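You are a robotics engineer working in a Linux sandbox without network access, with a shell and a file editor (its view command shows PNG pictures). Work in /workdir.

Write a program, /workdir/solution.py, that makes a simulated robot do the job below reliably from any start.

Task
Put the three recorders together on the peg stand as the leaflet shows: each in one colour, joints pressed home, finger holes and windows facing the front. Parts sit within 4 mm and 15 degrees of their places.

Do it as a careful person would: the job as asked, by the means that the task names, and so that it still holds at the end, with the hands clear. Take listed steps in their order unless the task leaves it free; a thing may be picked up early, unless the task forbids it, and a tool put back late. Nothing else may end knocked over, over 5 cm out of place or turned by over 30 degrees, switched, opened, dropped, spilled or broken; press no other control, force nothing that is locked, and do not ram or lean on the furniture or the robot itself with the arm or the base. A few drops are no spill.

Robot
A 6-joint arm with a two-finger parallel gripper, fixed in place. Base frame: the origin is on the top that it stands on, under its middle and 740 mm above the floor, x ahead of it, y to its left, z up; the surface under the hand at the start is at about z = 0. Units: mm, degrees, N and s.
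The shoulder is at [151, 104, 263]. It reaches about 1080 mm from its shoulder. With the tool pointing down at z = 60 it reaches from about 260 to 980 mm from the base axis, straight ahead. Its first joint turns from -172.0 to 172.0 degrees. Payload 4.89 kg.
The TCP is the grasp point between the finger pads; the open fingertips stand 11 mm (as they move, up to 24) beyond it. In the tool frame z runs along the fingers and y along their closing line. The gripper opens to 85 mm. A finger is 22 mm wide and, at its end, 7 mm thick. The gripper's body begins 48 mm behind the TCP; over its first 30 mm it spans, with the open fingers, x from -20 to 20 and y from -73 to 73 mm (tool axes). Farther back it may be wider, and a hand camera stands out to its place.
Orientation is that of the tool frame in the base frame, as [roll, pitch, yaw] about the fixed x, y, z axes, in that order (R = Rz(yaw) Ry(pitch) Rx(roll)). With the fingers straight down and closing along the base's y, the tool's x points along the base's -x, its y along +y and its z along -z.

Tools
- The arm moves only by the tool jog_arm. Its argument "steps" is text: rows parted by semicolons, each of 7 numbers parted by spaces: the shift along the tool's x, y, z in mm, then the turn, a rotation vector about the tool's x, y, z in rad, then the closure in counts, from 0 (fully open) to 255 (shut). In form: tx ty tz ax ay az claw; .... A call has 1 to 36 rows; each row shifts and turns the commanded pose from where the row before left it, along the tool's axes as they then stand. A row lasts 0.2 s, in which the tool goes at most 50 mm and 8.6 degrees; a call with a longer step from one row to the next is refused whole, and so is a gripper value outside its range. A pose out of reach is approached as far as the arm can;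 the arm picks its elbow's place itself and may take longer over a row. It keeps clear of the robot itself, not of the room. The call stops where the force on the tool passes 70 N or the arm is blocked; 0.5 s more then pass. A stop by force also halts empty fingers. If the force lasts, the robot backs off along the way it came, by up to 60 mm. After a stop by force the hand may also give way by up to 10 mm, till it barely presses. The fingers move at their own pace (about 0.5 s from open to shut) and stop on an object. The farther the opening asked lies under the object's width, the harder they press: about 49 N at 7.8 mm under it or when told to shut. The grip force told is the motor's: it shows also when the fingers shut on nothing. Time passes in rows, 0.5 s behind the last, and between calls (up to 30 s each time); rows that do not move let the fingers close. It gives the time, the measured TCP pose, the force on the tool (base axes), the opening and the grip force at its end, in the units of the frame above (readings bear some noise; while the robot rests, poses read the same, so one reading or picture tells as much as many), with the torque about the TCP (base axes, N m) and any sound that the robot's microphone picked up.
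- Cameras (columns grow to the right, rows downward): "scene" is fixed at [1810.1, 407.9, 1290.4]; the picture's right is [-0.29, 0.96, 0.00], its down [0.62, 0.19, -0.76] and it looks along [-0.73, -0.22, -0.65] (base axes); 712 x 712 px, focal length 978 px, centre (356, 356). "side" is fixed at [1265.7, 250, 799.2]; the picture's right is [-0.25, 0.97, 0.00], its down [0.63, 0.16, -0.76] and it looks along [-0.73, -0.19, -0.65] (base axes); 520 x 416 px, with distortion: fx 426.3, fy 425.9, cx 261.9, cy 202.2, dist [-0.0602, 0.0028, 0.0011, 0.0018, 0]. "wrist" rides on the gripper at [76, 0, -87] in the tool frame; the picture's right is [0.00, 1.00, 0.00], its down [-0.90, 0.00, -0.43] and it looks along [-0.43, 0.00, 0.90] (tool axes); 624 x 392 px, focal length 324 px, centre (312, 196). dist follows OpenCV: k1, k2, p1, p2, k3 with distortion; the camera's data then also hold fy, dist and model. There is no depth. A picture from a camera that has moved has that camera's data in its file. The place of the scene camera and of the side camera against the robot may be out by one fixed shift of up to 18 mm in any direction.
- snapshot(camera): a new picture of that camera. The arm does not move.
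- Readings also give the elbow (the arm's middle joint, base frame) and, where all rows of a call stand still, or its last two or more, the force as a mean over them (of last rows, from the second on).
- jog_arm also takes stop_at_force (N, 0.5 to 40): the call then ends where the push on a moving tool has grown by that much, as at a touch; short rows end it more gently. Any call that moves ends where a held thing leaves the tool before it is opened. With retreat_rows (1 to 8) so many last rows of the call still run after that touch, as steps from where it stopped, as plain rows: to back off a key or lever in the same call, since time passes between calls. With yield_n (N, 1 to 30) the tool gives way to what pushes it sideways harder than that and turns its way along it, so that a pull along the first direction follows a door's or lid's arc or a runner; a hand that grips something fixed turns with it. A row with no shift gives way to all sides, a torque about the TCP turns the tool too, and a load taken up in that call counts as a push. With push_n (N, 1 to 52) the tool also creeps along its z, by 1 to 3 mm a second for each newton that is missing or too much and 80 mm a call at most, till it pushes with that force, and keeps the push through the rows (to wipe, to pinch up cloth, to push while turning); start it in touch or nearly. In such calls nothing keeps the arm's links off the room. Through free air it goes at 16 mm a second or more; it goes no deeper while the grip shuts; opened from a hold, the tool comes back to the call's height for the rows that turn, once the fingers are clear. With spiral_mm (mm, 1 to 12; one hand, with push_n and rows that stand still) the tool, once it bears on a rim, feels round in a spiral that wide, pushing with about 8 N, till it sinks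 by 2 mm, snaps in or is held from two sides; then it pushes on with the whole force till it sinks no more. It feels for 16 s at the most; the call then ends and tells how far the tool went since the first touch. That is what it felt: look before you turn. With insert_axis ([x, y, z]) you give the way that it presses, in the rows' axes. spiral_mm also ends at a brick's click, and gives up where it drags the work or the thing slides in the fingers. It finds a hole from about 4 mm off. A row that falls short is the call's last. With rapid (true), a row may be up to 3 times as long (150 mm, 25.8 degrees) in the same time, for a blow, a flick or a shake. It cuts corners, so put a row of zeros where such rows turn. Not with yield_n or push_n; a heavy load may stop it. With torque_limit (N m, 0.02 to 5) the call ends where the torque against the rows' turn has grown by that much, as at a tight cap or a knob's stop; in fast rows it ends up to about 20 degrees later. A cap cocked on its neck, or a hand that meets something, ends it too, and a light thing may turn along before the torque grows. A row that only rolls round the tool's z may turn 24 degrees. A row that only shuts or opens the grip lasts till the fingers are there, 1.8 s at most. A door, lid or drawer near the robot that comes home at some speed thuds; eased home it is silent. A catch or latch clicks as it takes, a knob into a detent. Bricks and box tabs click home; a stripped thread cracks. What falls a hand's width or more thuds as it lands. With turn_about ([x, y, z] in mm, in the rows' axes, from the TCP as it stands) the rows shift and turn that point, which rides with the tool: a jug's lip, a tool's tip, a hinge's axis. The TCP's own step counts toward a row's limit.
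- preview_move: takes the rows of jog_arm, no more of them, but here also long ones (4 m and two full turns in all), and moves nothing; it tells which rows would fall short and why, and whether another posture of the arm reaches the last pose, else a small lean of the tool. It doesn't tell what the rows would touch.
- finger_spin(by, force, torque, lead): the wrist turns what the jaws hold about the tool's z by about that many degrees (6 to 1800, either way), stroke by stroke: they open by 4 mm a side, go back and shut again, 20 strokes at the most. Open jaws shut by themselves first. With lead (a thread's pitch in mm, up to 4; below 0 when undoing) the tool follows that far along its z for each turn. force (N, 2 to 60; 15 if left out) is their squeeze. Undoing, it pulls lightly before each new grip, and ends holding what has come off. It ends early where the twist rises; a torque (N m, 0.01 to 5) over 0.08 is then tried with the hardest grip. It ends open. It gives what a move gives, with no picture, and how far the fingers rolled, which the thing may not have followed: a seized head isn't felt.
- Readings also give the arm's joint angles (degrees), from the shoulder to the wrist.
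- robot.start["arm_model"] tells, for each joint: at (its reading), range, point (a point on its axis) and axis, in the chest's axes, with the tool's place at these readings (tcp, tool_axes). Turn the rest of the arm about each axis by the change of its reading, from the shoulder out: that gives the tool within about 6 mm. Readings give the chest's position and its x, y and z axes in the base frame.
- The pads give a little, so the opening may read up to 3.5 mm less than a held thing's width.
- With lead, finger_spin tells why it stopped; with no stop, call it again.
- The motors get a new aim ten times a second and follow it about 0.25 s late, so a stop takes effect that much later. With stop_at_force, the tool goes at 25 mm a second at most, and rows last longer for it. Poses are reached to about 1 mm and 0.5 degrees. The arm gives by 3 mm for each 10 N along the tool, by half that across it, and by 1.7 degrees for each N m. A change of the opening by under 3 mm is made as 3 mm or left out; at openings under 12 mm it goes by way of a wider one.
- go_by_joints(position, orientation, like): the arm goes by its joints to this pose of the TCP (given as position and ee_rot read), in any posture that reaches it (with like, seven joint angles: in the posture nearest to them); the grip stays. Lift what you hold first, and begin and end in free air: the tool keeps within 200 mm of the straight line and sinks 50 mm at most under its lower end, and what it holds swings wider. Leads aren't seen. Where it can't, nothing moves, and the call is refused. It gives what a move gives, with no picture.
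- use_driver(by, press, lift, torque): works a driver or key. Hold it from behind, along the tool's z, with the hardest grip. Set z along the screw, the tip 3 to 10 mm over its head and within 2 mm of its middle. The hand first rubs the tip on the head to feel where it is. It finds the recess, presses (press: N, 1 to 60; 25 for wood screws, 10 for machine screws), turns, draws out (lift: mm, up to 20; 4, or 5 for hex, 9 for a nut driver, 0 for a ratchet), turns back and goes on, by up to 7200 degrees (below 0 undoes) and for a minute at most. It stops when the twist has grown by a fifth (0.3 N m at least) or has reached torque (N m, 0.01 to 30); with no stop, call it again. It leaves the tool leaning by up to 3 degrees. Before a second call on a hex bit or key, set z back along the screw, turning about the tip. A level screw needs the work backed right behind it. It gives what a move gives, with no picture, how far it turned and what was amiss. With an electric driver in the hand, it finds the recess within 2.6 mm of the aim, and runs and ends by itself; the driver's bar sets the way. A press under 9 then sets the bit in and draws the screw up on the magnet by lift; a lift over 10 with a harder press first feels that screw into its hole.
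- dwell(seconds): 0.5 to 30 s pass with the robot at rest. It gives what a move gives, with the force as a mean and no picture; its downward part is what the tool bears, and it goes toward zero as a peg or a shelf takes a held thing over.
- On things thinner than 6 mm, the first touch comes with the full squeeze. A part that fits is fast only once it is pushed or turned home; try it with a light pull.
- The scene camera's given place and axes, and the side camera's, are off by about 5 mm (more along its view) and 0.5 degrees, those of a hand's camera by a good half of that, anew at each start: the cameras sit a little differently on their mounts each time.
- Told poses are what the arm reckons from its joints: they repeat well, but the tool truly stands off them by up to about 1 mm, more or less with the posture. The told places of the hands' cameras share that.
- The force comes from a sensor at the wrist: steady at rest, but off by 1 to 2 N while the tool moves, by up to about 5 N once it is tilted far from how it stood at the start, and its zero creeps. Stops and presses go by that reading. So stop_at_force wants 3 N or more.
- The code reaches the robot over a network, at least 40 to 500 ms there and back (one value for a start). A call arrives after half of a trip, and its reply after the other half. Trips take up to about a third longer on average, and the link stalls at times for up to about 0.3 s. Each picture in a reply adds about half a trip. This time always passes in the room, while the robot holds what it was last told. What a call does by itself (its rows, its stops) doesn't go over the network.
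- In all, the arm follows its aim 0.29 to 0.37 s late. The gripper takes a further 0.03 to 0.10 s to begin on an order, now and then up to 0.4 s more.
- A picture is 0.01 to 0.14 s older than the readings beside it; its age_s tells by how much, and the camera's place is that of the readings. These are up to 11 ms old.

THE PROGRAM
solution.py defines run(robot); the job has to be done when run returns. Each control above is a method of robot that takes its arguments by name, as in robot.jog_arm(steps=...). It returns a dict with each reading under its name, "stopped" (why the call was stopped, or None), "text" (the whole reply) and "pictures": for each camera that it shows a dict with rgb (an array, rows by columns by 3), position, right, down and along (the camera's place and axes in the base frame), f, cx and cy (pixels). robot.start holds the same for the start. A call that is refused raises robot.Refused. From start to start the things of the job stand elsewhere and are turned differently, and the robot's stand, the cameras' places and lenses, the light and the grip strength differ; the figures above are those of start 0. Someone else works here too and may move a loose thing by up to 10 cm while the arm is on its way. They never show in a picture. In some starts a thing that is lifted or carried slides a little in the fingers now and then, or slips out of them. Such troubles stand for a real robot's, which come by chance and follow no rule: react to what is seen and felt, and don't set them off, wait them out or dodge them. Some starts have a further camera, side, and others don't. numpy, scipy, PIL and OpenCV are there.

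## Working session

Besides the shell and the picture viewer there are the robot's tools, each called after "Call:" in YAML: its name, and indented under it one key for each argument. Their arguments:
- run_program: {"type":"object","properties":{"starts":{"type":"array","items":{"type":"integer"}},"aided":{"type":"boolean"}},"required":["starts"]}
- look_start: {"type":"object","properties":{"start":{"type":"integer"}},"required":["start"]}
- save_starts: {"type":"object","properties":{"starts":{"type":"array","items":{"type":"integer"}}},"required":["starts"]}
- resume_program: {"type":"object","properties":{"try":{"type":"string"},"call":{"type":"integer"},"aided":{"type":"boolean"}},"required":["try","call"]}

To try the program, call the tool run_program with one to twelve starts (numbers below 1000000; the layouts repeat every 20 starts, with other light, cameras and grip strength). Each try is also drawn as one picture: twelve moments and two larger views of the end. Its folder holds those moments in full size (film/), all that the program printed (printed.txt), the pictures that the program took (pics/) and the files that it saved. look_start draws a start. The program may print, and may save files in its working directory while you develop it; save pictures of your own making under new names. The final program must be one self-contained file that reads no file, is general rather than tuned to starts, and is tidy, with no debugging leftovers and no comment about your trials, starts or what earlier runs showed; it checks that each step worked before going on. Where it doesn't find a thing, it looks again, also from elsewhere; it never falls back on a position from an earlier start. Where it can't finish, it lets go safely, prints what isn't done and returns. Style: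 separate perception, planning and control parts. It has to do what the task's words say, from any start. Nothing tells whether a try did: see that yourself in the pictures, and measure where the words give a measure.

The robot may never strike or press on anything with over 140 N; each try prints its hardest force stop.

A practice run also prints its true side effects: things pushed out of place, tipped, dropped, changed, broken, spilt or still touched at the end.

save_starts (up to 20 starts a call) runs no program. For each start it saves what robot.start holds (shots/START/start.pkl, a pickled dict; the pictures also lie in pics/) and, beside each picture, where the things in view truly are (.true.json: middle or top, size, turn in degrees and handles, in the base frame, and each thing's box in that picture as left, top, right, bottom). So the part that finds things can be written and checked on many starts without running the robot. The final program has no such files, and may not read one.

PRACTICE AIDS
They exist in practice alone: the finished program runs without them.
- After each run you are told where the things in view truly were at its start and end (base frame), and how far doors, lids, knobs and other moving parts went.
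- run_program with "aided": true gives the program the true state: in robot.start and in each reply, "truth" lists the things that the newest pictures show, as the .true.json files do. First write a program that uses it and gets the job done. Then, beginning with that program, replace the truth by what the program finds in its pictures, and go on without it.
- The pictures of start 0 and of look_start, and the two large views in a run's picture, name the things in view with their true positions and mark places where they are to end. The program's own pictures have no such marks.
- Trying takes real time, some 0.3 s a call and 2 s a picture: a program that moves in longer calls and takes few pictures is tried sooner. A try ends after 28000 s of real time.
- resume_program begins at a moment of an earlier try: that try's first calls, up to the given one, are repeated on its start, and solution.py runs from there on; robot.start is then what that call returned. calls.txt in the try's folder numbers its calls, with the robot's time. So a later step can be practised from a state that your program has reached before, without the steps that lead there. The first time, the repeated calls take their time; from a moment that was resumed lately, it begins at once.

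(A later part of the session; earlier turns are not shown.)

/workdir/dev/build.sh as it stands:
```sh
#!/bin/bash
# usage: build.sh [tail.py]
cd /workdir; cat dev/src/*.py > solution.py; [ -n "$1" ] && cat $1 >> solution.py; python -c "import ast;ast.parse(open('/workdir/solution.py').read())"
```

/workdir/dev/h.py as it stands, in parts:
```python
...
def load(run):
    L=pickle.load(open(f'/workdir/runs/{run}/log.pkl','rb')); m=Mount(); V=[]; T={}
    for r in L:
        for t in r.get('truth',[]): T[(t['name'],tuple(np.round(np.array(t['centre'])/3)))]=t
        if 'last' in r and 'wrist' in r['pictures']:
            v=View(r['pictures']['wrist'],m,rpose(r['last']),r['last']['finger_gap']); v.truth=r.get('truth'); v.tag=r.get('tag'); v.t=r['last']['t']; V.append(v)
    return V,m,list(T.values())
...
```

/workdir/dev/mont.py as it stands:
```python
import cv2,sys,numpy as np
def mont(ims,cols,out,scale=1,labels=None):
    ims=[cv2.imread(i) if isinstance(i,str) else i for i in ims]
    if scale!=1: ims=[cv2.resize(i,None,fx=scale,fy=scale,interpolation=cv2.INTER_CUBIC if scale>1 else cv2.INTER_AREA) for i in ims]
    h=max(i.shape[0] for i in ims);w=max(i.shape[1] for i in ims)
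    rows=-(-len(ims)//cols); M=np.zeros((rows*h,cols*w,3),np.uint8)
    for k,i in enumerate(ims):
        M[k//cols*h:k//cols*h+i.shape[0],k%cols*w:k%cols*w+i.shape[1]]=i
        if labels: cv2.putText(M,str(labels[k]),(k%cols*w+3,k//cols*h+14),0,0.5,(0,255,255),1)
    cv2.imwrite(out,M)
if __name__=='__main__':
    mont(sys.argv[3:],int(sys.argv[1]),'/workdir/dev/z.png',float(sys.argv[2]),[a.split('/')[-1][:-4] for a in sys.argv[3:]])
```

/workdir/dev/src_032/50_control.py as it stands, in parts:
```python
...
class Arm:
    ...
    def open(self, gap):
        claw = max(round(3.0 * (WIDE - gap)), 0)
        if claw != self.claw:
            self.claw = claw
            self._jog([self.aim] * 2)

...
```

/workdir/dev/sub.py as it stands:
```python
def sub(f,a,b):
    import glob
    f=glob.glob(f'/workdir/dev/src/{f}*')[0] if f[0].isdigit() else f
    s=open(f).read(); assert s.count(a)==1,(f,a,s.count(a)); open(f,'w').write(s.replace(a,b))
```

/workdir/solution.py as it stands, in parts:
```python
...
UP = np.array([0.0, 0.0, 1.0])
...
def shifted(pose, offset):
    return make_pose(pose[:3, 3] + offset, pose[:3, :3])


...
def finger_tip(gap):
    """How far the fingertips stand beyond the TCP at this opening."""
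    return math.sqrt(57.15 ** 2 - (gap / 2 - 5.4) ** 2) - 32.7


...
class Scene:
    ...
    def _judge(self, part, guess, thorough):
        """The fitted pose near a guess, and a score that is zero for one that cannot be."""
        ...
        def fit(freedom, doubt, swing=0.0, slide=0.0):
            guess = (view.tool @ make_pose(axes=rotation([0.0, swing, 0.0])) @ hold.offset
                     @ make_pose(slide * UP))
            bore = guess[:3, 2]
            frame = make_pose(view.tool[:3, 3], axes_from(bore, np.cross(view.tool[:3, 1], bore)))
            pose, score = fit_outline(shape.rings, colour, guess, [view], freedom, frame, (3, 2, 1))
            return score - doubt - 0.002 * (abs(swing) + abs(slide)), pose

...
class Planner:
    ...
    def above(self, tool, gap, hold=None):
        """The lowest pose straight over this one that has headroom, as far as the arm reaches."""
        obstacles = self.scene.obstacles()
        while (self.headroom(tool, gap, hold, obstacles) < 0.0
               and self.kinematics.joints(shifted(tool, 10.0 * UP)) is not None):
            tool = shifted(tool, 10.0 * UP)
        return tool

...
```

```bash
cd /workdir && dev/build.sh && cp solution.py dev/final_039.py && rm -rf dev/src_039 && cp -r dev/src dev/src_039 && md5sum solution.py; awk 'length>102{print FILENAME": "FNR": "length}' solution.py; python -m pyflakes solution.py 2>&1 | head; grep -n -i "truth\|open(\|pickle\|debug\|trial\|TODO\|start [0-9]" solution.py | grep -v "arm.open\|def open" | head -20; sed -n 1,40p solution.py; cat dev/src/50_control.py
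```

```text
f2222fec5889c654335ae76280f6a53f  solution.py
solution.py: 1573: 103
python3.13: No module named pyflakes
1154:        trials = [(part, *self._judge(part, guess, False)) for part, guess in guesses]
1155:        trials = sorted((trial for trial in trials if trial[2] > 0.4), key=lambda t: -t[2])
1157:            for i, (part, guess, score) in enumerate(trials):
1160:                    trials[i] = (part, pose, score)
"""Assemble three recorders on their peg stand: feet first, then middles, then heads.

Parts of this file: geometry and models, perception, planning, control, and the job itself.
Lengths are in mm, angles in degrees, forces in N. A pose is a 4 x 4 matrix in the base frame.
"""
import contextlib
import functools
import itertools
import math
from dataclasses import dataclass

import cv2
import numpy as np
from scipy import ndimage
from scipy.optimize import least_squares
from scipy.spatial.distance import cdist
from scipy.spatial.transform import Rotation

# ======================================================================================
# Geometry
# ======================================================================================

UP = np.array([0.0, 0.0, 1.0])


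def unit(v):
    v = np.asarray(v, float)
    return v / np.maximum(np.linalg.norm(v, axis=-1, keepdims=True), 1e-9)


def wrap(angle):
    return (angle + 180.0) % 360.0 - 180.0


def heading(v):
    return math.degrees(math.atan2(v[1], v[0]))


def level(azimuth):
    """The level unit vector with this heading."""
# ======================================================================================
# Control
# ======================================================================================


class Setback(Exception):
    """A step did not work out; it may work after a new look."""


class Impasse(Setback):
    """A step did not work out, and doing it again will not help."""


class Arm:
    """Moves the tool through poses and keeps the newest readings."""

    STIFFNESS = 2.3  # N for each mm that the aim lies beyond a rigid thing

    def __init__(self, robot):
        self.robot, self.reading = robot, robot.start
        self.aim, self.claw = self.pose, 0
        self.snapped = False  # a snap has been heard since the fingers last shut

    @property
    def pose(self):
        axes = Rotation.from_euler("xyz", self.reading["ee_rot"], degrees=True).as_matrix()
        return make_pose(self.reading["position"], axes)

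    @property
    def joints(self):
        return np.array(self.reading["joint angles"])[Kinematics.MOVING]

    @property
    def gap(self):
        return float(self.reading["finger_gap"])

    @property
    def push(self):
        """The force with which the tool bears down, plus the sensor's drift."""
        return float(self.reading["force"][2])

    @property
    def wrench(self):
        """Force and torque (N mm) on the tool, plus the sensor's drift."""
        return np.array([self.reading["force"], np.multiply(self.reading["ft_torque"], 1000.0)])

    def touch_point(self, unloaded, height):
        """Where at this height the push acts that has come on top of an unloaded wrench."""
        force, torque = self.wrench - unloaded
        under = (height - self.pose[2, 3]) * UP
        aside = np.cross(UP, torque - np.cross(under, force)) / max(force[2], 5.0)
        return self.pose[:3, 3] + under + aside

    @property
    def holding(self):
        return self.claw == 255 and self.gap > 10.0

    def weigh(self):
        """The push, read at rest."""
        self.reading = self.robot.dwell(seconds=0.5)
        return self.push

    def picture(self):
        return self.robot.snapshot(camera="wrist")["pictures"]["wrist"]

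    def _jog(self, poses, **options):
        """One row to each pose; tells whether all were run without a stop."""
        for first in range(0, len(poses), 36):
            batch = poses[first:first + 36]
            steps = [np.append((invert(a) @ b)[:3, 3], np.radians(turn_between(a, b)))
                     for a, b in zip([self.aim] + batch, batch)]
            rows = [" ".join(f"{value:.5f}" for value in step) + f" {self.claw}" for step in steps]
            self.reading = self.robot.jog_arm(steps="; ".join(rows), **options)
            self.snapped |= "snap" in str(self.reading.get("heard"))
            if self.reading["stopped"]:
                self.aim = self.pose
                return False
            self.aim = batch[-1]
        return True

    def follow(self, waypoints, step=40.0):
        """Go through free air from one pose to the next."""
        poses = []
        for waypoint in waypoints:
            poses += line(poses[-1] if poses else self.aim, waypoint, step)
        if not self._jog(poses + poses[-1:]):
            raise Setback(f"the arm was stopped ({self.reading['stopped']})")
        distance, angle = separation(self.pose, self.aim)
        if distance > 2.5 or angle > 1.0:
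            self.aim = self.pose
        if distance > 15.0 or angle > 5.0:
            raise Setback("the arm fell short of its aim")

    def settle(self, goal):
        """Go straight to a pose in free air, and make up for what the arm stays off it sideways."""
        self.follow([goal], step=25.0)
        for _ in range(3):
            aside = np.linalg.norm((self.pose - goal)[:2, 3])
            if aside < 0.5 and separation(self.pose, goal)[1] < 0.3:
                break
            self.aim = self.pose
            self.follow([goal])

    def feel(self, shift, force, step=2.0):
        """Go this far, or until the push has grown by this force; tells whether it did."""
        return not self._jog(line(self.aim, shifted(self.aim, shift), step), stop_at_force=force)

    def lower(self, depth, force, step=2.0):
        return self.feel(-depth * UP, force, step)

    def bear_down(self, depth):
        """Lower the aim while the tool is in touch (or raise it, for a depth below zero)."""
        poses = line(self.aim, shifted(self.aim, -depth * UP), 4.0)
        self._jog(poses + poses[-1:])

    def ease_off(self, unloaded):
        """Raise the aim until the tool barely bears down; it never pulls."""
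        for _ in range(4):
            if self.push - unloaded > 5.0:
                self.bear_down((2.5 + unloaded - self.push) / (1.25 * self.STIFFNESS))

    def open(self, gap):
        claw = max(round(3.0 * (WIDE - gap)), 0)
        if claw != self.claw:
            self.claw = claw
            self._jog([self.aim] * 2)

    def shut(self):
        self.claw, self.snapped = 255, False
        self._jog([self.aim] * 2)
```

```bash
cd /workdir/dev && cat > e.py <<'E'
from sub import sub
sub('44','''            tool = shifted(tool, np.abs(axes[2, :2]) @ (11.0, 7.5) * UP - finger_tip(0.0) * axes[:, 2])
''','''            dip = np.abs(axes[2, :2]) @ (11.0, 7.5)  # of the fingertips' lowest corner
            tool = shifted(tool, dip * UP - finger_tip(0.0) * axes[:, 2])
''')
sub('38','''        trials = [(part, *self._judge(part, guess, False)) for part, guess in guesses]
        trials = sorted((trial for trial in trials if trial[2] > 0.4), key=lambda t: -t[2])
''','''        fits = [(part, *self._judge(part, guess, False)) for part, guess in guesses]
        fits = sorted((fit for fit in fits if fit[2] > 0.4), key=lambda fit: -fit[2])
''')
sub('38','in enumerate(trials):','in enumerate(fits):')
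sub('38','trials[i] = ','fits[i] = ')
sub('38','''        """The least gap between these balls and the cards, or the air where the leaflet may be."""
''','''        """The least gap between these balls and the cards, or the air where the leaflet may be.

        It is below zero under a card, where nothing gets from above.
        """
''')
E
python e.py && cd .. && dev/build.sh && cp solution.py dev/final_039.py && rm -rf dev/src_039 && cp -r dev/src dev/src_039 && md5sum solution.py && tail -5 solution.py
```

```text
e792c641120a20abb656e35f29d42b25  solution.py

def run(robot):
    job = Job(robot)
    job.attempt(job.assemble, tries=1)
    job.finish()
```

Call:
run_program:
  starts: [2000,2001,2002,2003,2004,2005,2006,2007,2008,2009,2010,2011]

```text
start 2000: the program ran to its end; ended at 874 s after 394 calls; force stops 0; side effects: none; picture: runs/039_start2000/film.png
truly, at the start (base frame, mm): recorder peg stand middle [459.0, 165.0, 49.0], turned 33.0 degrees; recorder foot joint middle [607.0, 361.0, 43.0], turned -16.0 degrees; recorder foot joint middle [406.0, -116.0, 43.0], turned 91.0 degrees; recorder foot joint middle [465.0, -80.0, 43.0], turned -4.0 degrees; recorder middle joint middle [384.0, -216.0, 96.0], turned 61.0 degrees; recorder head joint middle [504.0, -143.0, 76.0], turned 81.0 degrees; recorder middle joint middle [754.0, 419.0, 96.0], turned 94.0 degrees; recorder head joint middle [663.0, 313.0, 76.0], turned 74.0 degrees; recorder middle joint middle [444.0, -179.0, 96.0], turned -24.0 degrees; recorder head joint middle [652.0, 414.0, 76.0], turned 9.0 degrees; leaflet middle [383.0, 370.0, 133.0], turned 45.0 degrees; patch chart middle [52.0, 457.0, 170.0], turned -135.0 degrees; drying board middle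 [680.0, 390.0, 21.0], turned 49.0 degrees
truly, at the end (base frame, mm): recorder peg stand middle [459.0, 165.0, 49.0], turned 33.0 degrees; recorder foot joint middle [375.0, 119.0, 54.0], turned 35.0 degrees; recorder foot joint middle [454.0, 171.0, 54.0], turned 34.0 degrees; recorder foot joint middle [534.0, 224.0, 54.0], turned 35.0 degrees; recorder middle joint middle [375.0, 119.0, 154.0], turned 34.0 degrees; recorder head joint middle [375.0, 119.0, 284.0], turned 34.0 degrees; recorder middle joint middle [454.0, 171.0, 154.0], turned 38.0 degrees; recorder head joint middle [454.0, 171.0, 284.0], turned 33.0 degrees; recorder middle joint middle [534.0, 224.0, 154.0], turned 35.0 degrees; recorder head joint middle [534.0, 224.0, 284.0], turned 34.0 degrees

start 2001: the program ran to its end; ended at 999 s after 400 calls; force stops 0; side effects: none; picture: runs/039_start2001/film.png
truly, at the start (base frame, mm): recorder peg stand middle [412.0, -408.0, 49.0], turned 47.0 degrees; recorder foot joint middle [477.0, -186.0, 43.0], turned 41.0 degrees; recorder foot joint middle [344.0, -737.0, 43.0], turned 148.0 degrees; recorder foot joint middle [347.0, -667.0, 43.0], turned 53.0 degrees; recorder middle joint middle [416.0, -809.0, 96.0], turned 118.0 degrees; recorder head joint middle [421.0, -669.0, 76.0], turned 138.0 degrees; recorder middle joint middle [510.0, -31.0, 96.0], turned 151.0 degrees; recorder head joint middle [549.0, -147.0, 26.0], turned -109.0 degrees; recorder middle joint middle [418.0, -739.0, 96.0], turned 33.0 degrees; recorder head joint middle [458.0, -119.0, 76.0], turned 66.0 degrees; leaflet middle [145.0, -375.0, 133.0], turned 89.0 degrees; patch chart middle [-136.0, -490.0, 170.0], turned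 -90.0 degrees; drying board middle [381.0, -738.0, 21.0], turned 88.0 degrees
truly, at the end (base frame, mm): recorder peg stand middle [412.0, -408.0, 49.0], turned 47.0 degrees; recorder foot joint middle [341.0, -472.0, 54.0], turned 48.0 degrees; recorder foot joint middle [406.0, -402.0, 54.0], turned 46.0 degrees; recorder foot joint middle [471.0, -333.0, 54.0], turned 48.0 degrees; recorder middle joint middle [341.0, -472.0, 154.0], turned 49.0 degrees; recorder head joint middle [341.0, -472.0, 284.0], turned 48.0 degrees; recorder middle joint middle [406.0, -402.0, 154.0], turned 48.0 degrees; recorder head joint middle [406.0, -402.0, 284.0], turned 48.0 degrees; recorder middle joint middle [471.0, -333.0, 154.0], turned 49.0 degrees; recorder head joint middle [471.0, -333.0, 284.0], turned 49.0 degrees

start 2002: the program ran to its end; ended at 1164 s after 451 calls; force stops 0; side effects: none; picture: runs/039_start2002/film.png
truly, at the start (base frame, mm): recorder peg stand middle [353.0, -353.0, 49.0], turned -85.0 degrees; recorder foot joint middle [521.0, -153.0, 43.0], turned -7.0 degrees; recorder foot joint middle [337.0, -710.0, 43.0], turned 150.0 degrees; recorder foot joint middle [337.0, -640.0, 43.0], turned 55.0 degrees; recorder middle joint middle [410.0, -780.0, 96.0], turned 120.0 degrees; recorder head joint middle [411.0, -640.0, 76.0], turned 140.0 degrees; recorder middle joint middle [658.0, -73.0, 96.0], turned 103.0 degrees; recorder head joint middle [552.0, -168.0, 26.0], turned 167.0 degrees; recorder middle joint middle [411.0, -710.0, 96.0], turned 35.0 degrees; recorder head joint middle [456.0, 9.0, 16.0], turned 128.0 degrees; leaflet middle [136.0, -365.0, 133.0], turned 89.0 degrees
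truly, at the end (base frame, mm): recorder peg stand middle [353.0, -353.0, 49.0], turned -85.0 degrees; recorder foot joint middle [353.0, -258.0, 54.0], turned -85.0 degrees; recorder foot joint middle [360.0, -352.0, 54.0], turned -87.0 degrees; recorder foot joint middle [369.0, -447.0, 54.0], turned -85.0 degrees; recorder middle joint middle [353.0, -258.0, 154.0], turned -85.0 degrees; recorder head joint middle [353.0, -257.0, 284.0], turned -86.0 degrees; recorder middle joint middle [360.0, -352.0, 154.0], turned -86.0 degrees; recorder head joint middle [360.0, -352.0, 284.0], turned -87.0 degrees; recorder middle joint middle [369.0, -447.0, 154.0], turned -86.0 degrees; recorder head joint middle [369.0, -447.0, 284.0], turned -87.0 degrees; leaflet middle [136.0, -365.0, 133.0], turned 89.0 degrees

start 2003: the program ran to its end; ended at 1040 s after 445 calls; force stops 0; side effects: none; picture: runs/039_start2003/film.png
truly, at the start (base frame, mm): recorder peg stand middle [563.0, 130.0, 49.0], turned 153.0 degrees; recorder foot joint middle [619.0, 310.0, 43.0], turned -147.0 degrees; recorder foot joint middle [336.0, -95.0, 43.0], turned 119.0 degrees; recorder foot joint middle [372.0, -35.0, 43.0], turned 24.0 degrees; recorder middle joint middle [364.0, -193.0, 96.0], turned 89.0 degrees; recorder head joint middle [435.0, -73.0, 76.0], turned 109.0 degrees; recorder middle joint middle [762.0, 370.0, 96.0], turned 88.0 degrees; recorder head joint middle [649.0, 225.0, 15.0], turned -120.0 degrees; recorder middle joint middle [400.0, -133.0, 96.0], turned 4.0 degrees; recorder head joint middle [661.0, 376.0, 76.0], turned 3.0 degrees; leaflet middle [395.0, 401.0, 133.0], turned 52.0 degrees; drying board middle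 [686.0, 349.0, 21.0], turned 43.0 degrees
truly, at the end (base frame, mm): recorder peg stand middle [564.0, 130.0, 49.0], turned 153.0 degrees; recorder foot joint middle [645.0, 80.0, 54.0], turned 152.0 degrees; recorder foot joint middle [559.0, 123.0, 54.0], turned 150.0 degrees; recorder foot joint middle [475.0, 166.0, 54.0], turned 154.0 degrees; recorder middle joint middle [645.0, 80.0, 154.0], turned 153.0 degrees; recorder head joint middle [645.0, 80.0, 284.0], turned 154.0 degrees; recorder middle joint middle [559.0, 123.0, 154.0], turned 154.0 degrees; recorder head joint middle [559.0, 123.0, 284.0], turned 154.0 degrees; recorder middle joint middle [475.0, 166.0, 154.0], turned 153.0 degrees; recorder head joint middle [475.0, 166.0, 284.0], turned 155.0 degrees; leaflet middle [395.0, 401.0, 133.0], turned 52.0 degrees

start 2004: the program ran to its end; ended at 1040 s after 460 calls; force stops 0; side effects: none; picture: runs/039_start2004/film.png
truly, at the start (base frame, mm): recorder peg stand middle [537.0, -413.0, 49.0], turned 8.0 degrees; recorder foot joint middle [393.0, -283.0, 43.0], turned 32.0 degrees; recorder foot joint middle [392.0, -696.0, 43.0], turned 149.0 degrees; recorder foot joint middle [393.0, -626.0, 43.0], turned 54.0 degrees; recorder middle joint middle [464.0, -768.0, 96.0], turned 119.0 degrees; recorder head joint middle [467.0, -628.0, 76.0], turned 139.0 degrees; recorder middle joint middle [449.0, -135.0, 96.0], turned 142.0 degrees; recorder head joint middle [465.0, -257.0, 26.0], turned 15.0 degrees; recorder middle joint middle [466.0, -698.0, 96.0], turned 34.0 degrees; recorder head joint middle [385.0, -213.0, 76.0], turned 57.0 degrees; leaflet middle [200.0, -498.0, 133.0], turned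 90.0 degrees; patch chart middle [-36.0, -490.0, 170.0], turned -90.0 degrees; patch bay middle [-195.0, -490.0, 50.0], turned -90.0 degrees; drying board middle [429.0, -697.0, 21.0], turned 89.0 degrees
truly, at the end (base frame, mm): recorder peg stand middle [537.0, -413.0, 49.0], turned 8.0 degrees; recorder foot joint middle [442.0, -418.0, 54.0], turned 6.0 degrees; recorder foot joint middle [536.0, -405.0, 54.0], turned 7.0 degrees; recorder foot joint middle [630.0, -393.0, 54.0], turned 10.0 degrees; recorder middle joint middle [442.0, -418.0, 154.0], turned 7.0 degrees; recorder head joint middle [442.0, -418.0, 284.0], turned 8.0 degrees; recorder middle joint middle [536.0, -405.0, 154.0], turned 7.0 degrees; recorder head joint middle [536.0, -405.0, 284.0], turned 8.0 degrees; recorder middle joint middle [630.0, -393.0, 154.0], turned 7.0 degrees; recorder head joint middle [630.0, -393.0, 284.0], turned 7.0 degrees

start 2005: the program ran to its end; ended at 956 s after 447 calls; force stops 0; side effects: none; picture: runs/039_start2005/film.png
truly, at the start (base frame, mm): recorder peg stand middle [513.0, 174.0, 49.0], turned 45.0 degrees; recorder foot joint middle [773.0, 124.0, 43.0], turned 3.0 degrees; recorder foot joint middle [443.0, -164.0, 43.0], turned -47.0 degrees; recorder foot joint middle [509.0, -117.0, 43.0], turned -13.0 degrees; recorder middle joint middle [408.0, -239.0, 96.0], turned 52.0 degrees; recorder head joint middle [537.0, -185.0, 76.0], turned 72.0 degrees; recorder middle joint middle [893.0, 227.0, 96.0], turned 113.0 degrees; recorder head joint middle [842.0, 117.0, 28.0], turned 105.0 degrees; recorder middle joint middle [472.0, -212.0, 96.0], turned -33.0 degrees; recorder head joint middle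 [799.0, 189.0, 76.0], turned 28.0 degrees; drying board middle [458.0, -178.0, 21.0], turned 22.0 degrees
truly, at the end (base frame, mm): recorder peg stand middle [513.0, 174.0, 49.0], turned 45.0 degrees; recorder foot joint middle [440.0, 113.0, 54.0], turned 44.0 degrees; recorder foot joint middle [508.0, 180.0, 54.0], turned 43.0 degrees; recorder foot joint middle [574.0, 248.0, 54.0], turned 46.0 degrees; recorder middle joint middle [440.0, 113.0, 154.0], turned 45.0 degrees; recorder head joint middle [440.0, 113.0, 284.0], turned 43.0 degrees; recorder middle joint middle [508.0, 180.0, 154.0], turned 47.0 degrees; recorder head joint middle [508.0, 180.0, 284.0], turned 43.0 degrees; recorder middle joint middle [574.0, 248.0, 154.0], turned 45.0 degrees; recorder head joint middle [574.0, 248.0, 284.0], turned 44.0 degrees

start 2006: the program ran to its end; ended at 1141 s after 467 calls; force stops 0; side effects: none; picture: runs/039_start2006/film.png
truly, at the start (base frame, mm): recorder peg stand middle [538.0, 161.0, 49.0], turned 26.0 degrees; recorder foot joint middle [718.0, 302.0, 43.0], turned -179.0 degrees; recorder foot joint middle [481.0, -113.0, 43.0], turned 108.0 degrees; recorder foot joint middle [528.0, -61.0, 43.0], turned 13.0 degrees; recorder middle joint middle [488.0, -215.0, 96.0], turned 78.0 degrees; recorder head joint middle [582.0, -111.0, 76.0], turned 98.0 degrees; recorder middle joint middle [867.0, 357.0, 96.0], turned 101.0 degrees; recorder head joint middle [788.0, 242.0, 76.0], turned 81.0 degrees; recorder middle joint middle [535.0, -163.0, 96.0], turned -7.0 degrees; recorder head joint middle [766.0, 341.0, 76.0], turned 16.0 degrees; leaflet middle [313.0, 270.0, 133.0], turned 46.0 degrees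; patch chart middle [123.0, 457.0, 170.0], turned -135.0 degrees
truly, at the end (base frame, mm): recorder peg stand middle [538.0, 161.0, 49.0], turned 26.0 degrees; recorder foot joint middle [449.0, 126.0, 54.0], turned 25.0 degrees; recorder foot joint middle [535.0, 169.0, 54.0], turned 25.0 degrees; recorder foot joint middle [620.0, 211.0, 54.0], turned 26.0 degrees; recorder middle joint middle [449.0, 126.0, 154.0], turned 25.0 degrees; recorder head joint middle [450.0, 126.0, 284.0], turned 26.0 degrees; recorder middle joint middle [535.0, 169.0, 154.0], turned 25.0 degrees; recorder head joint middle [535.0, 169.0, 284.0], turned 26.0 degrees; recorder middle joint middle [620.0, 211.0, 154.0], turned 26.0 degrees; recorder head joint middle [620.0, 211.0, 284.0], turned 26.0 degrees

start 2007: the program ran to its end; ended at 1162 s after 551 calls; force stops 0; side effects: none; picture: runs/039_start2007/film.png
truly, at the start (base frame, mm): recorder peg stand middle [617.0, 78.0, 49.0], turned -39.0 degrees; recorder foot joint middle [793.0, 228.0, 43.0], turned -47.0 degrees; recorder foot joint middle [375.0, -142.0, 43.0], turned 116.0 degrees; recorder foot joint middle [414.0, -85.0, 43.0], turned 21.0 degrees; recorder middle joint middle [396.0, -242.0, 96.0], turned 86.0 degrees; recorder head joint middle [475.0, -126.0, 76.0], turned 106.0 degrees; recorder middle joint middle [949.0, 202.0, 96.0], turned 63.0 degrees; recorder head joint middle [795.0, 160.0, 25.0], turned -45.0 degrees; recorder middle joint middle [436.0, -184.0, 96.0], turned 1.0 degrees; recorder head joint middle [859.0, 250.0, 76.0], turned -22.0 degrees; leaflet middle [470.0, 319.0, 133.0], turned 48.0 degrees; patch chart middle [194.0, 386.0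, 170.0], turned -135.0 degrees; yellow patch plug middle [328.0, 646.0, 7.0], turned -31.0 degrees
truly, at the end (base frame, mm): recorder peg stand middle [617.0, 78.0, 49.0], turned -39.0 degrees; recorder foot joint middle [548.0, 144.0, 54.0], turned -35.0 degrees; recorder foot joint middle [622.0, 84.0, 54.0], turned -40.0 degrees; recorder foot joint middle [697.0, 25.0, 54.0], turned -40.0 degrees; recorder middle joint middle [548.0, 144.0, 154.0], turned -41.0 degrees; recorder head joint middle [549.0, 145.0, 284.0], turned -41.0 degrees; recorder middle joint middle [622.0, 84.0, 154.0], turned -40.0 degrees; recorder head joint middle [622.0, 84.0, 284.0], turned -41.0 degrees; recorder middle joint middle [697.0, 25.0, 154.0], turned -40.0 degrees; recorder head joint middle [697.0, 25.0, 284.0], turned -39.0 degrees
ivory head joint: the hand met something on its way down

start 2008: the program ran to its end; ended at 1004 s after 432 calls; force stops 0; side effects: none; picture: runs/039_start2008/film.png
truly, at the start (base frame, mm): recorder peg stand middle [445.0, 68.0, 49.0], turned 128.0 degrees; recorder foot joint middle [513.0, 323.0, 43.0], turned -23.0 degrees; recorder foot joint middle [370.0, -160.0, 43.0], turned 79.0 degrees; recorder foot joint middle [436.0, -138.0, 43.0], turned -16.0 degrees; recorder middle joint middle [327.0, -253.0, 96.0], turned 49.0 degrees; recorder head joint middle [463.0, -184.0, 26.0], turned -112.0 degrees; recorder middle joint middle [666.0, 362.0, 96.0], turned 87.0 degrees; recorder head joint middle [562.0, 268.0, 76.0], turned 67.0 degrees; recorder middle joint middle [394.0, -231.0, 96.0], turned -36.0 degrees; recorder head joint middle [565.0, 370.0, 76.0], turned 2.0 degrees
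truly, at the end (base frame, mm): recorder peg stand middle [445.0, 68.0, 49.0], turned 128.0 degrees; recorder foot joint middle [498.0, -12.0, 54.0], turned 128.0 degrees; recorder foot joint middle [439.0, 63.0, 54.0], turned 125.0 degrees; recorder foot joint middle [380.0, 138.0, 54.0], turned 131.0 degrees; recorder middle joint middle [498.0, -12.0, 154.0], turned 125.0 degrees; recorder head joint middle [498.0, -12.0, 284.0], turned 128.0 degrees; recorder middle joint middle [439.0, 63.0, 154.0], turned 124.0 degrees; recorder head joint middle [439.0, 63.0, 284.0], turned 126.0 degrees; recorder middle joint middle [380.0, 138.0, 154.0], turned 127.0 degrees; recorder head joint middle [380.0, 138.0, 284.0], turned 127.0 degrees; leaflet middle [311.0, 348.0, 133.0], turned 42.0 degrees

start 2009: the program ran to its end; ended at 1063 s after 504 calls; force stops 0; side effects: none; picture: runs/039_start2009/film.png
truly, at the start (base frame, mm): recorder peg stand middle [435.0, 115.0, 49.0], turned 50.0 degrees; recorder foot joint middle [682.0, 199.0, 43.0], turned 4.0 degrees; recorder foot joint middle [455.0, -118.0, 43.0], turned 77.0 degrees; recorder foot joint middle [522.0, -98.0, 43.0], turned -18.0 degrees; recorder middle joint middle [409.0, -209.0, 96.0], turned 47.0 degrees; recorder head joint middle [564.0, -169.0, 25.0], turned 161.0 degrees; recorder middle joint middle [802.0, 304.0, 96.0], turned 114.0 degrees; recorder head joint middle [838.0, 115.0, 16.0], turned 145.0 degrees; recorder middle joint middle [476.0, -189.0, 96.0], turned -38.0 degrees; recorder head joint middle [708.0, 265.0, 76.0], turned 29.0 degrees; leaflet middle [300.0, 291.0, 133.0], turned 36.0 degrees; pin cap middle [742.0, 445.0, 7.0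], turned 45.0 degrees; pin cap middle [767.0, 421.0, 7.0], turned 45.0 degrees; pin cap middle [792.0, 396.0, 7.0], turned 45.0 degrees; drying board middle [742.0, 252.0, 21.0], turned 69.0 degrees; pin cap middle [817.0, 371.0, 7.0], turned 45.0 degrees
truly, at the end (base frame, mm): recorder peg stand middle [435.0, 115.0, 49.0], turned 50.0 degrees; recorder foot joint middle [368.0, 48.0, 54.0], turned 48.0 degrees; recorder foot joint middle [429.0, 121.0, 54.0], turned 46.0 degrees; recorder foot joint middle [490.0, 194.0, 54.0], turned 46.0 degrees; recorder middle joint middle [368.0, 48.0, 154.0], turned 48.0 degrees; recorder head joint middle [368.0, 48.0, 284.0], turned 47.0 degrees; recorder middle joint middle [429.0, 121.0, 154.0], turned 46.0 degrees; recorder head joint middle [429.0, 121.0, 284.0], turned 48.0 degrees; recorder middle joint middle [490.0, 194.0, 154.0], turned 49.0 degrees; recorder head joint middle [490.0, 194.0, 284.0], turned 47.0 degrees

start 2010: the program ran to its end; ended at 1110 s after 542 calls; force stops 4, the hardest at 89 N; side effects: none; picture: runs/039_start2010/film.png
truly, at the start (base frame, mm): recorder peg stand middle [423.0, -397.0, 49.0], turned 113.0 degrees; recorder foot joint middle [431.0, -161.0, 43.0], turned 28.0 degrees; recorder foot joint middle [431.0, -742.0, 43.0], turned 151.0 degrees; recorder foot joint middle [431.0, -672.0, 43.0], turned 56.0 degrees; recorder middle joint middle [506.0, -811.0, 96.0], turned 121.0 degrees; recorder head joint middle [505.0, -671.0, 76.0], turned 141.0 degrees; recorder middle joint middle [497.0, -17.0, 96.0], turned 138.0 degrees; recorder head joint middle [589.0, -156.0, 16.0], turned 178.0 degrees; recorder middle joint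 middle [505.0, -741.0, 96.0], turned 36.0 degrees; recorder head joint middle [296.0, -118.0, 16.0], turned -168.0 degrees; leaflet middle [185.0, -392.0, 133.0], turned 93.0 degrees; drying board middle [464.0, -89.0, 21.0], turned 93.0 degrees; pin cap middle [410.0, 40.0, 7.0], turned 90.0 degrees; pin cap middle [445.0, 40.0, 7.0], turned 90.0 degrees; pin cap middle [480.0, 40.0, 7.0], turned 90.0 degrees; pin cap middle [515.0, 40.0, 7.0], turned 90.0 degrees
truly, at the end (base frame, mm): recorder peg stand middle [423.0, -397.0, 49.0], turned 113.0 degrees; recorder foot joint middle [454.0, -487.0, 54.0], turned 110.0 degrees; recorder foot joint middle [416.0, -400.0, 54.0], turned 112.0 degrees; recorder foot joint middle [378.0, -313.0, 54.0], turned 114.0 degrees; recorder middle joint middle [454.0, -487.0, 154.0], turned 114.0 degrees; recorder head joint middle [453.0, -487.0, 284.0], turned 110.0 degrees; recorder middle joint middle [416.0, -400.0, 154.0], turned 111.0 degrees; recorder head joint middle [416.0, -400.0, 284.0], turned 110.0 degrees; recorder middle joint middle [378.0, -313.0, 154.0], turned 110.0 degrees; recorder head joint middle [378.0, -313.0, 284.0], turned 112.0 degrees
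ivory head joint: the arm was stopped (stopped in row 4: the force on the tool passed its limit at 89 N (the readings are from after the stop); the commanded pose is now the measured one)
ivory head joint: the arm was stopped (stopped in row 5: the force on the tool passed its limit at 85 N (the readings are from after the stop); the commanded pose is now the measured one)
ivory head joint: the arm fell short of its aim
ivory head joint: the arm fell short of its aim
ivory head joint: the arm was stopped (stopped in row 3: the force on the tool passed its limit at 70 N (the readings are from after the stop); the commanded pose is now the measured one)
ivory head joint: the arm was stopped (stopped in row 3: the force on the tool passed its limit at 70 N (the readings are from after the stop); the commanded pose is now the measured one)
ivory head joint: the arm fell short of its aim
blue head joint: the arm fell short of its aim
blue head joint: it slipped out of the fingers

start 2011: the program ran to its end; ended at 1097 s after 454 calls; force stops 0; side effects: none; picture: runs/039_start2011/film.png
truly, at the start (base frame, mm): recorder peg stand middle [563.0, -51.0, 49.0], turned 176.0 degrees; recorder foot joint middle [439.0, 172.0, 43.0], turned 58.0 degrees; recorder foot joint middle [785.0, -218.0, 43.0], turned 162.0 degrees; recorder foot joint middle [770.0, -149.0, 43.0], turned 67.0 degrees; recorder middle joint middle [872.0, -270.0, 96.0], turned 132.0 degrees; recorder head joint middle [842.0, -133.0, 76.0], turned 152.0 degrees; recorder middle joint middle [424.0, 330.0, 96.0], turned 168.0 degrees; recorder head joint middle [500.0, 230.0, 26.0], turned -99.0 degrees; recorder middle joint middle [857.0, -202.0, 96.0], turned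 47.0 degrees; recorder head joint middle [401.0, 231.0, 76.0], turned 83.0 degrees; leaflet middle [326.0, -193.0, 133.0], turned 130.0 degrees; drying board middle [821.0, -210.0, 21.0], turned 102.0 degrees; patch chart middle [250.0, -443.0, 170.0], turned -45.0 degrees
truly, at the end (base frame, mm): recorder peg stand middle [563.0, -51.0, 49.0], turned 176.0 degrees; recorder foot joint middle [657.0, -66.0, 54.0], turned 173.0 degrees; recorder foot joint middle [563.0, -58.0, 54.0], turned 176.0 degrees; recorder foot joint middle [468.0, -51.0, 54.0], turned 175.0 degrees; recorder middle joint middle [657.0, -66.0, 154.0], turned 175.0 degrees; recorder head joint middle [657.0, -66.0, 284.0], turned 174.0 degrees; recorder middle joint middle [563.0, -58.0, 154.0], turned 175.0 degrees; recorder head joint middle [563.0, -58.0, 284.0], turned 173.0 degrees; recorder middle joint middle [468.0, -51.0, 154.0], turned 176.0 degrees; recorder head joint middle [468.0, -51.0, 284.0], turned 174.0 degrees
```

```bash
cd /workdir; ls runs/039_start2010 runs/039_start2010/film; cat dev/calls.py; grep -n -i "stop" runs/039_start2010/calls.txt | grep -v stop_at_force | cut -c1-200 | head; sed -n 100,103p runs/039_start2010/calls.txt | cut -c1-300
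```

```text
runs/039_start2010:
calls.txt
film
film.png
pics
printed.txt
solution.py

runs/039_start2010/film:
00_0s.png
01_41s.png
02_79s.png
03_137s.png
04_208s.png
05_262s.png
06_374s.png
07_465s.png
08_644s.png
09_879s.png
10_977s.png
11_1110s.png
import pickle,sys,re
L=pickle.load(open(f'/workdir/runs/{sys.argv[1]}/log.pkl','rb'))
for e in L[1:]:
    if int(sys.argv[2])<=e['n']<=int(sys.argv[3]):
        if e['call']=='snapshot': print(e['n'],'snap',[(t['name'][9:13],t['centre'],t.get('yaw'),t.get('tilt')) for t in e.get('truth') or [] if len(sys.argv)>4 and sys.argv[4] in t['name']]); continue
        a=dict(e['args']); s=a.pop('steps','')
        print(e['n'],e['call'][:3],s.count(';')+1,a,e['t'],e['position'],'F',e['force'],e['finger_gap'],[round(q) for q in e['joint angles']],(e.get('stopped') or '')[:110],e.get('heard') or '',re.findall(r'arm so far: (\d+)',e['text']))
100 213.3 s jog_arm
101 221.4 s jog_arm
102 224.7 s jog_arm
103 224.8 s snapshot
```

View /workdir/runs/039_start2010/film.png

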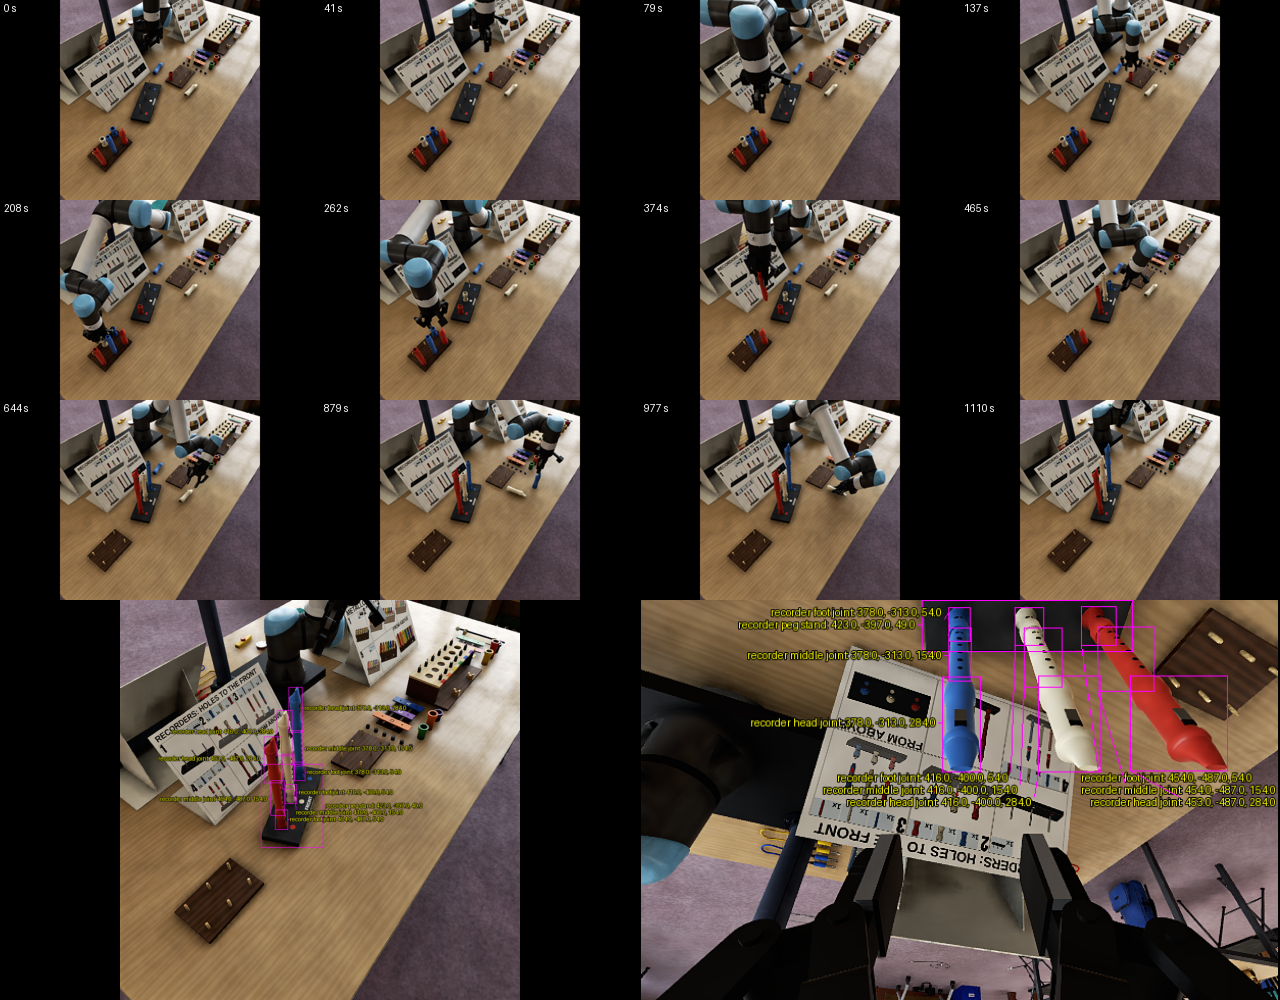

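```bash
cd /workdir && python - <<'E'
import json,glob,numpy as np
T={int(l.split()[0]):l.split()[1:] for l in open('runs/039_start2010/calls.txt') if l[0].isdigit()}
for f in sorted(glob.glob('runs/039_start2010/pics/*_wrist.json'),key=lambda f:int(f.split('/')[-1].split('_')[0])):
    n=int(f.split('/')[-1].split('_')[0]); j=json.load(open(f))
    if 285<n<480:
        R=np.column_stack([j['right'],j['down'],j['along']]); z=-.43*R[:,1]+.9*R[:,2]; x=-.9*R[:,1]-.43*R[:,2]
        print(n,j.get('t'),np.round(np.array(j['position'])-76*x+87*z),np.round(z,2))
E
dev/build.sh dev/x_log.py
```

```text
289 None [ 564. -632.  185.] [-0.33 -0.19 -0.92]
291 None [ 501. -669.  183.] [-0.01  0.   -1.  ]
293 None [ 504. -669.  176.] [-0. -0. -1.]
303 None [ 453. -485.  381.] [-0.   -0.01 -1.  ]
317 None [ 597. -421.  216.] [-0.34 -0.14 -0.93]
319 None [ 597. -421.  287.] [-0.34 -0.14 -0.93]
321 None [ 520. -456.  395.] [-0.34 -0.14 -0.93]
325 None [ 667. -139.  242.] [-0.  0. -1.]
327 None [602. -75. 241.] [-0.01  0.   -1.  ]
329 None [ 518. -114.  241.] [-0.01 -0.   -1.  ]
331 None [ 526. -207.  240.] [-0.01  0.   -1.  ]
333 None [ 615. -231.  240.] [-0.01  0.   -1.  ]
336 None [ 589. -156.   88.] [-0.03 -0.7  -0.71]
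338 None [ 589. -155.   73.] [-0.03 -0.7  -0.71]
352 None [ 692. -170.  143.] [ 0.02  0.71 -0.7 ]
356 None [ 693. -169.  142.] [ 0.02  0.71 -0.7 ]
360 None [ 684. -167.  145.] [ 0.24  0.27 -0.93]
364 None [ 679. -158.  154.] [ 0.15  0.02 -0.99]
369 None [ 679. -159.  149.] [-0.23 -0.03 -0.97]
373 None [ 680. -159.  145.] [-0.19 -0.02 -0.98]
377 None [ 680. -159.  145.] [-0.19 -0.02 -0.98]
381 None [ 678. -159.  142.] [-0.19 -0.03 -0.98]
385 None [ 679. -159.  143.] [-0.19 -0.02 -0.98]
392 None [ 309. -198.  370.] [-0.  0. -1.]
394 None [ 225. -158.  370.] [-0. -0. -1.]
396 None [232. -66. 244.] [-0.  0. -1.]
398 None [319. -37. 240.] [ 0.01 -0.   -1.  ]
400 None [ 376. -117.  241.] [-0.  0. -1.]
405 None [ 303. -131.  214.] [-0.32  0.2  -0.92]
407 None [ 303. -130.   79.] [-0.32  0.2  -0.92]
421 None [707. -36. 106.] [-0.26  0.01 -0.96]
429 None [766.  -4. 271.] [ 0.  0. -1.]
431 None [687.  45. 240.] [ 0.  0. -1.]
433 None [614. -12. 241.] [ 0.  0. -1.]
435 None [ 643. -100.  240.] [ 0.    0.01 -1.  ]
437 None [ 736. -104.  240.] [-0.  0. -1.]
441 None [688. -33.  69.] [ 0.71 -0.   -0.7 ]
443 None [688. -33.  74.] [ 0.71 -0.   -0.7 ]
456 None [679. -38. 147.] [ 0.7   0.06 -0.71]
462 None [730. -36. 194.] [-0.04  0.   -1.  ]
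464 None [694. -34. 173.] [-0. -0. -1.]
466 None [694. -34. 164.] [-0. -0. -1.]
```

Call:
run_program:
  starts: [2010]
  aided: true

```text
start 2010: the program ran to its end; ended at 1024 s after 491 calls; force stops 0; side effects: none; picture: runs/040_start2010/film.png
truly, at the start (base frame, mm): recorder peg stand middle [423.0, -397.0, 49.0], turned 113.0 degrees; recorder foot joint middle [431.0, -161.0, 43.0], turned 28.0 degrees; recorder foot joint middle [431.0, -742.0, 43.0], turned 151.0 degrees; recorder foot joint middle [431.0, -672.0, 43.0], turned 56.0 degrees; recorder middle joint middle [506.0, -811.0, 96.0], turned 121.0 degrees; recorder head joint middle [505.0, -671.0, 76.0], turned 141.0 degrees; recorder middle joint middle [497.0, -17.0, 96.0], turned 138.0 degrees; recorder head joint middle [589.0, -156.0, 16.0], turned 178.0 degrees; recorder middle joint middle [505.0, -741.0, 96.0], turned 36.0 degrees; recorder head joint middle [296.0, -118.0, 16.0], turned -168.0 degrees; leaflet middle [185.0, -392.0, 133.0], turned 93.0 degrees; drying board middle [464.0, -89.0, 21.0], turned 93.0 degrees; pin cap middle [410.0, 40.0, 7.0], turned 90.0 degrees; pin cap middle [445.0, 40.0, 7.0], turned 90.0 degrees; pin cap middle [480.0, 40.0, 7.0], turned 90.0 degrees; pin cap middle [515.0, 40.0, 7.0], turned 90.0 degrees
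truly, at the end (base frame, mm): recorder peg stand middle [423.0, -397.0, 49.0], turned 113.0 degrees; recorder foot joint middle [454.0, -488.0, 54.0], turned 110.0 degrees; recorder foot joint middle [416.0, -400.0, 54.0], turned 112.0 degrees; recorder foot joint middle [378.0, -313.0, 54.0], turned 113.0 degrees; recorder middle joint middle [454.0, -488.0, 154.0], turned 117.0 degrees; recorder head joint middle [454.0, -487.0, 284.0], turned 111.0 degrees; recorder middle joint middle [416.0, -400.0, 154.0], turned 111.0 degrees; recorder head joint middle [416.0, -400.0, 284.0], turned 111.0 degrees; recorder middle joint middle [378.0, -313.0, 154.0], turned 112.0 degrees; recorder head joint middle [378.0, -313.0, 284.0], turned 111.0 degrees
```

```bash
cd /workdir && cp dev/final_039.py solution.py; sed -n '/^334 /,/^428 /p' runs/039_start2010/calls.txt | awk '{printf "%s:%s%s ", $1,$2,substr($4,1,1)}'; echo; ls runs/039_start2010/pics | wc -l; cd runs/039_start2010/pics && python /workdir/dev/mont.py 3 0.9 338_wrist.png 352_wrist.png 356_wrist.png 360_wrist.png 364_wrist.png 369_wrist.png 385_wrist.png 421_wrist.png 456_wrist.png
```

```text
334:692.3s 335:694.4j 336:695.8j 337:697.4j 338:697.4s 339:699.5j 340:700.5j 341:702.1j 342:702.1s 343:703.7j 344:704.7j 345:706.0j 346:713.9j 347:717.2j 348:717.2s 349:721.2j 350:721.2s 351:725.9j 352:726.0s 353:731.2j 354:731.2s 355:735.0j 356:735.0s 357:746.9j 358:750.8j 359:752.2j 360:752.3s 361:754.4j 362:754.5s 363:755.6j 364:756.6d 365:757.7j 366:758.8j 367:759.8j 368:760.9j 369:763.3j 370:764.6j 371:765.9j 372:766.9d 373:768.6j 374:777.0j 375:782.9j 376:782.9s 377:784.6j 378:789.6j 379:790.9j 380:792.3j 381:793.6j 382:796.7j 383:796.7s 384:800.5j 385:800.5s 386:804.5j 387:804.5s 388:808.5j 389:808.5s 390:812.3j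 391:812.3s 392:822.9j 393:827.5j 394:828.8j 395:828.8s 396:830.0j 397:830.0s 398:831.2j 399:832.2d 400:833.3j 401:834.4j 402:835.4j 403:837.9j 404:839.2j 405:840.4j 406:841.5d 407:843.1j 408:851.1j 409:851.2s 410:853.2j 411:857.7j 412:858.9j 413:861.2j 414:869.1j 415:869.2s 416:871.6j 417:871.7s 418:872.8j 419:872.9s 420:874.0j 421:875.1d 422:876.1j 423:877.2j 424:878.2j 425:879.3j 426:883.4j 427:885.2j 428:886.5j 
254
```

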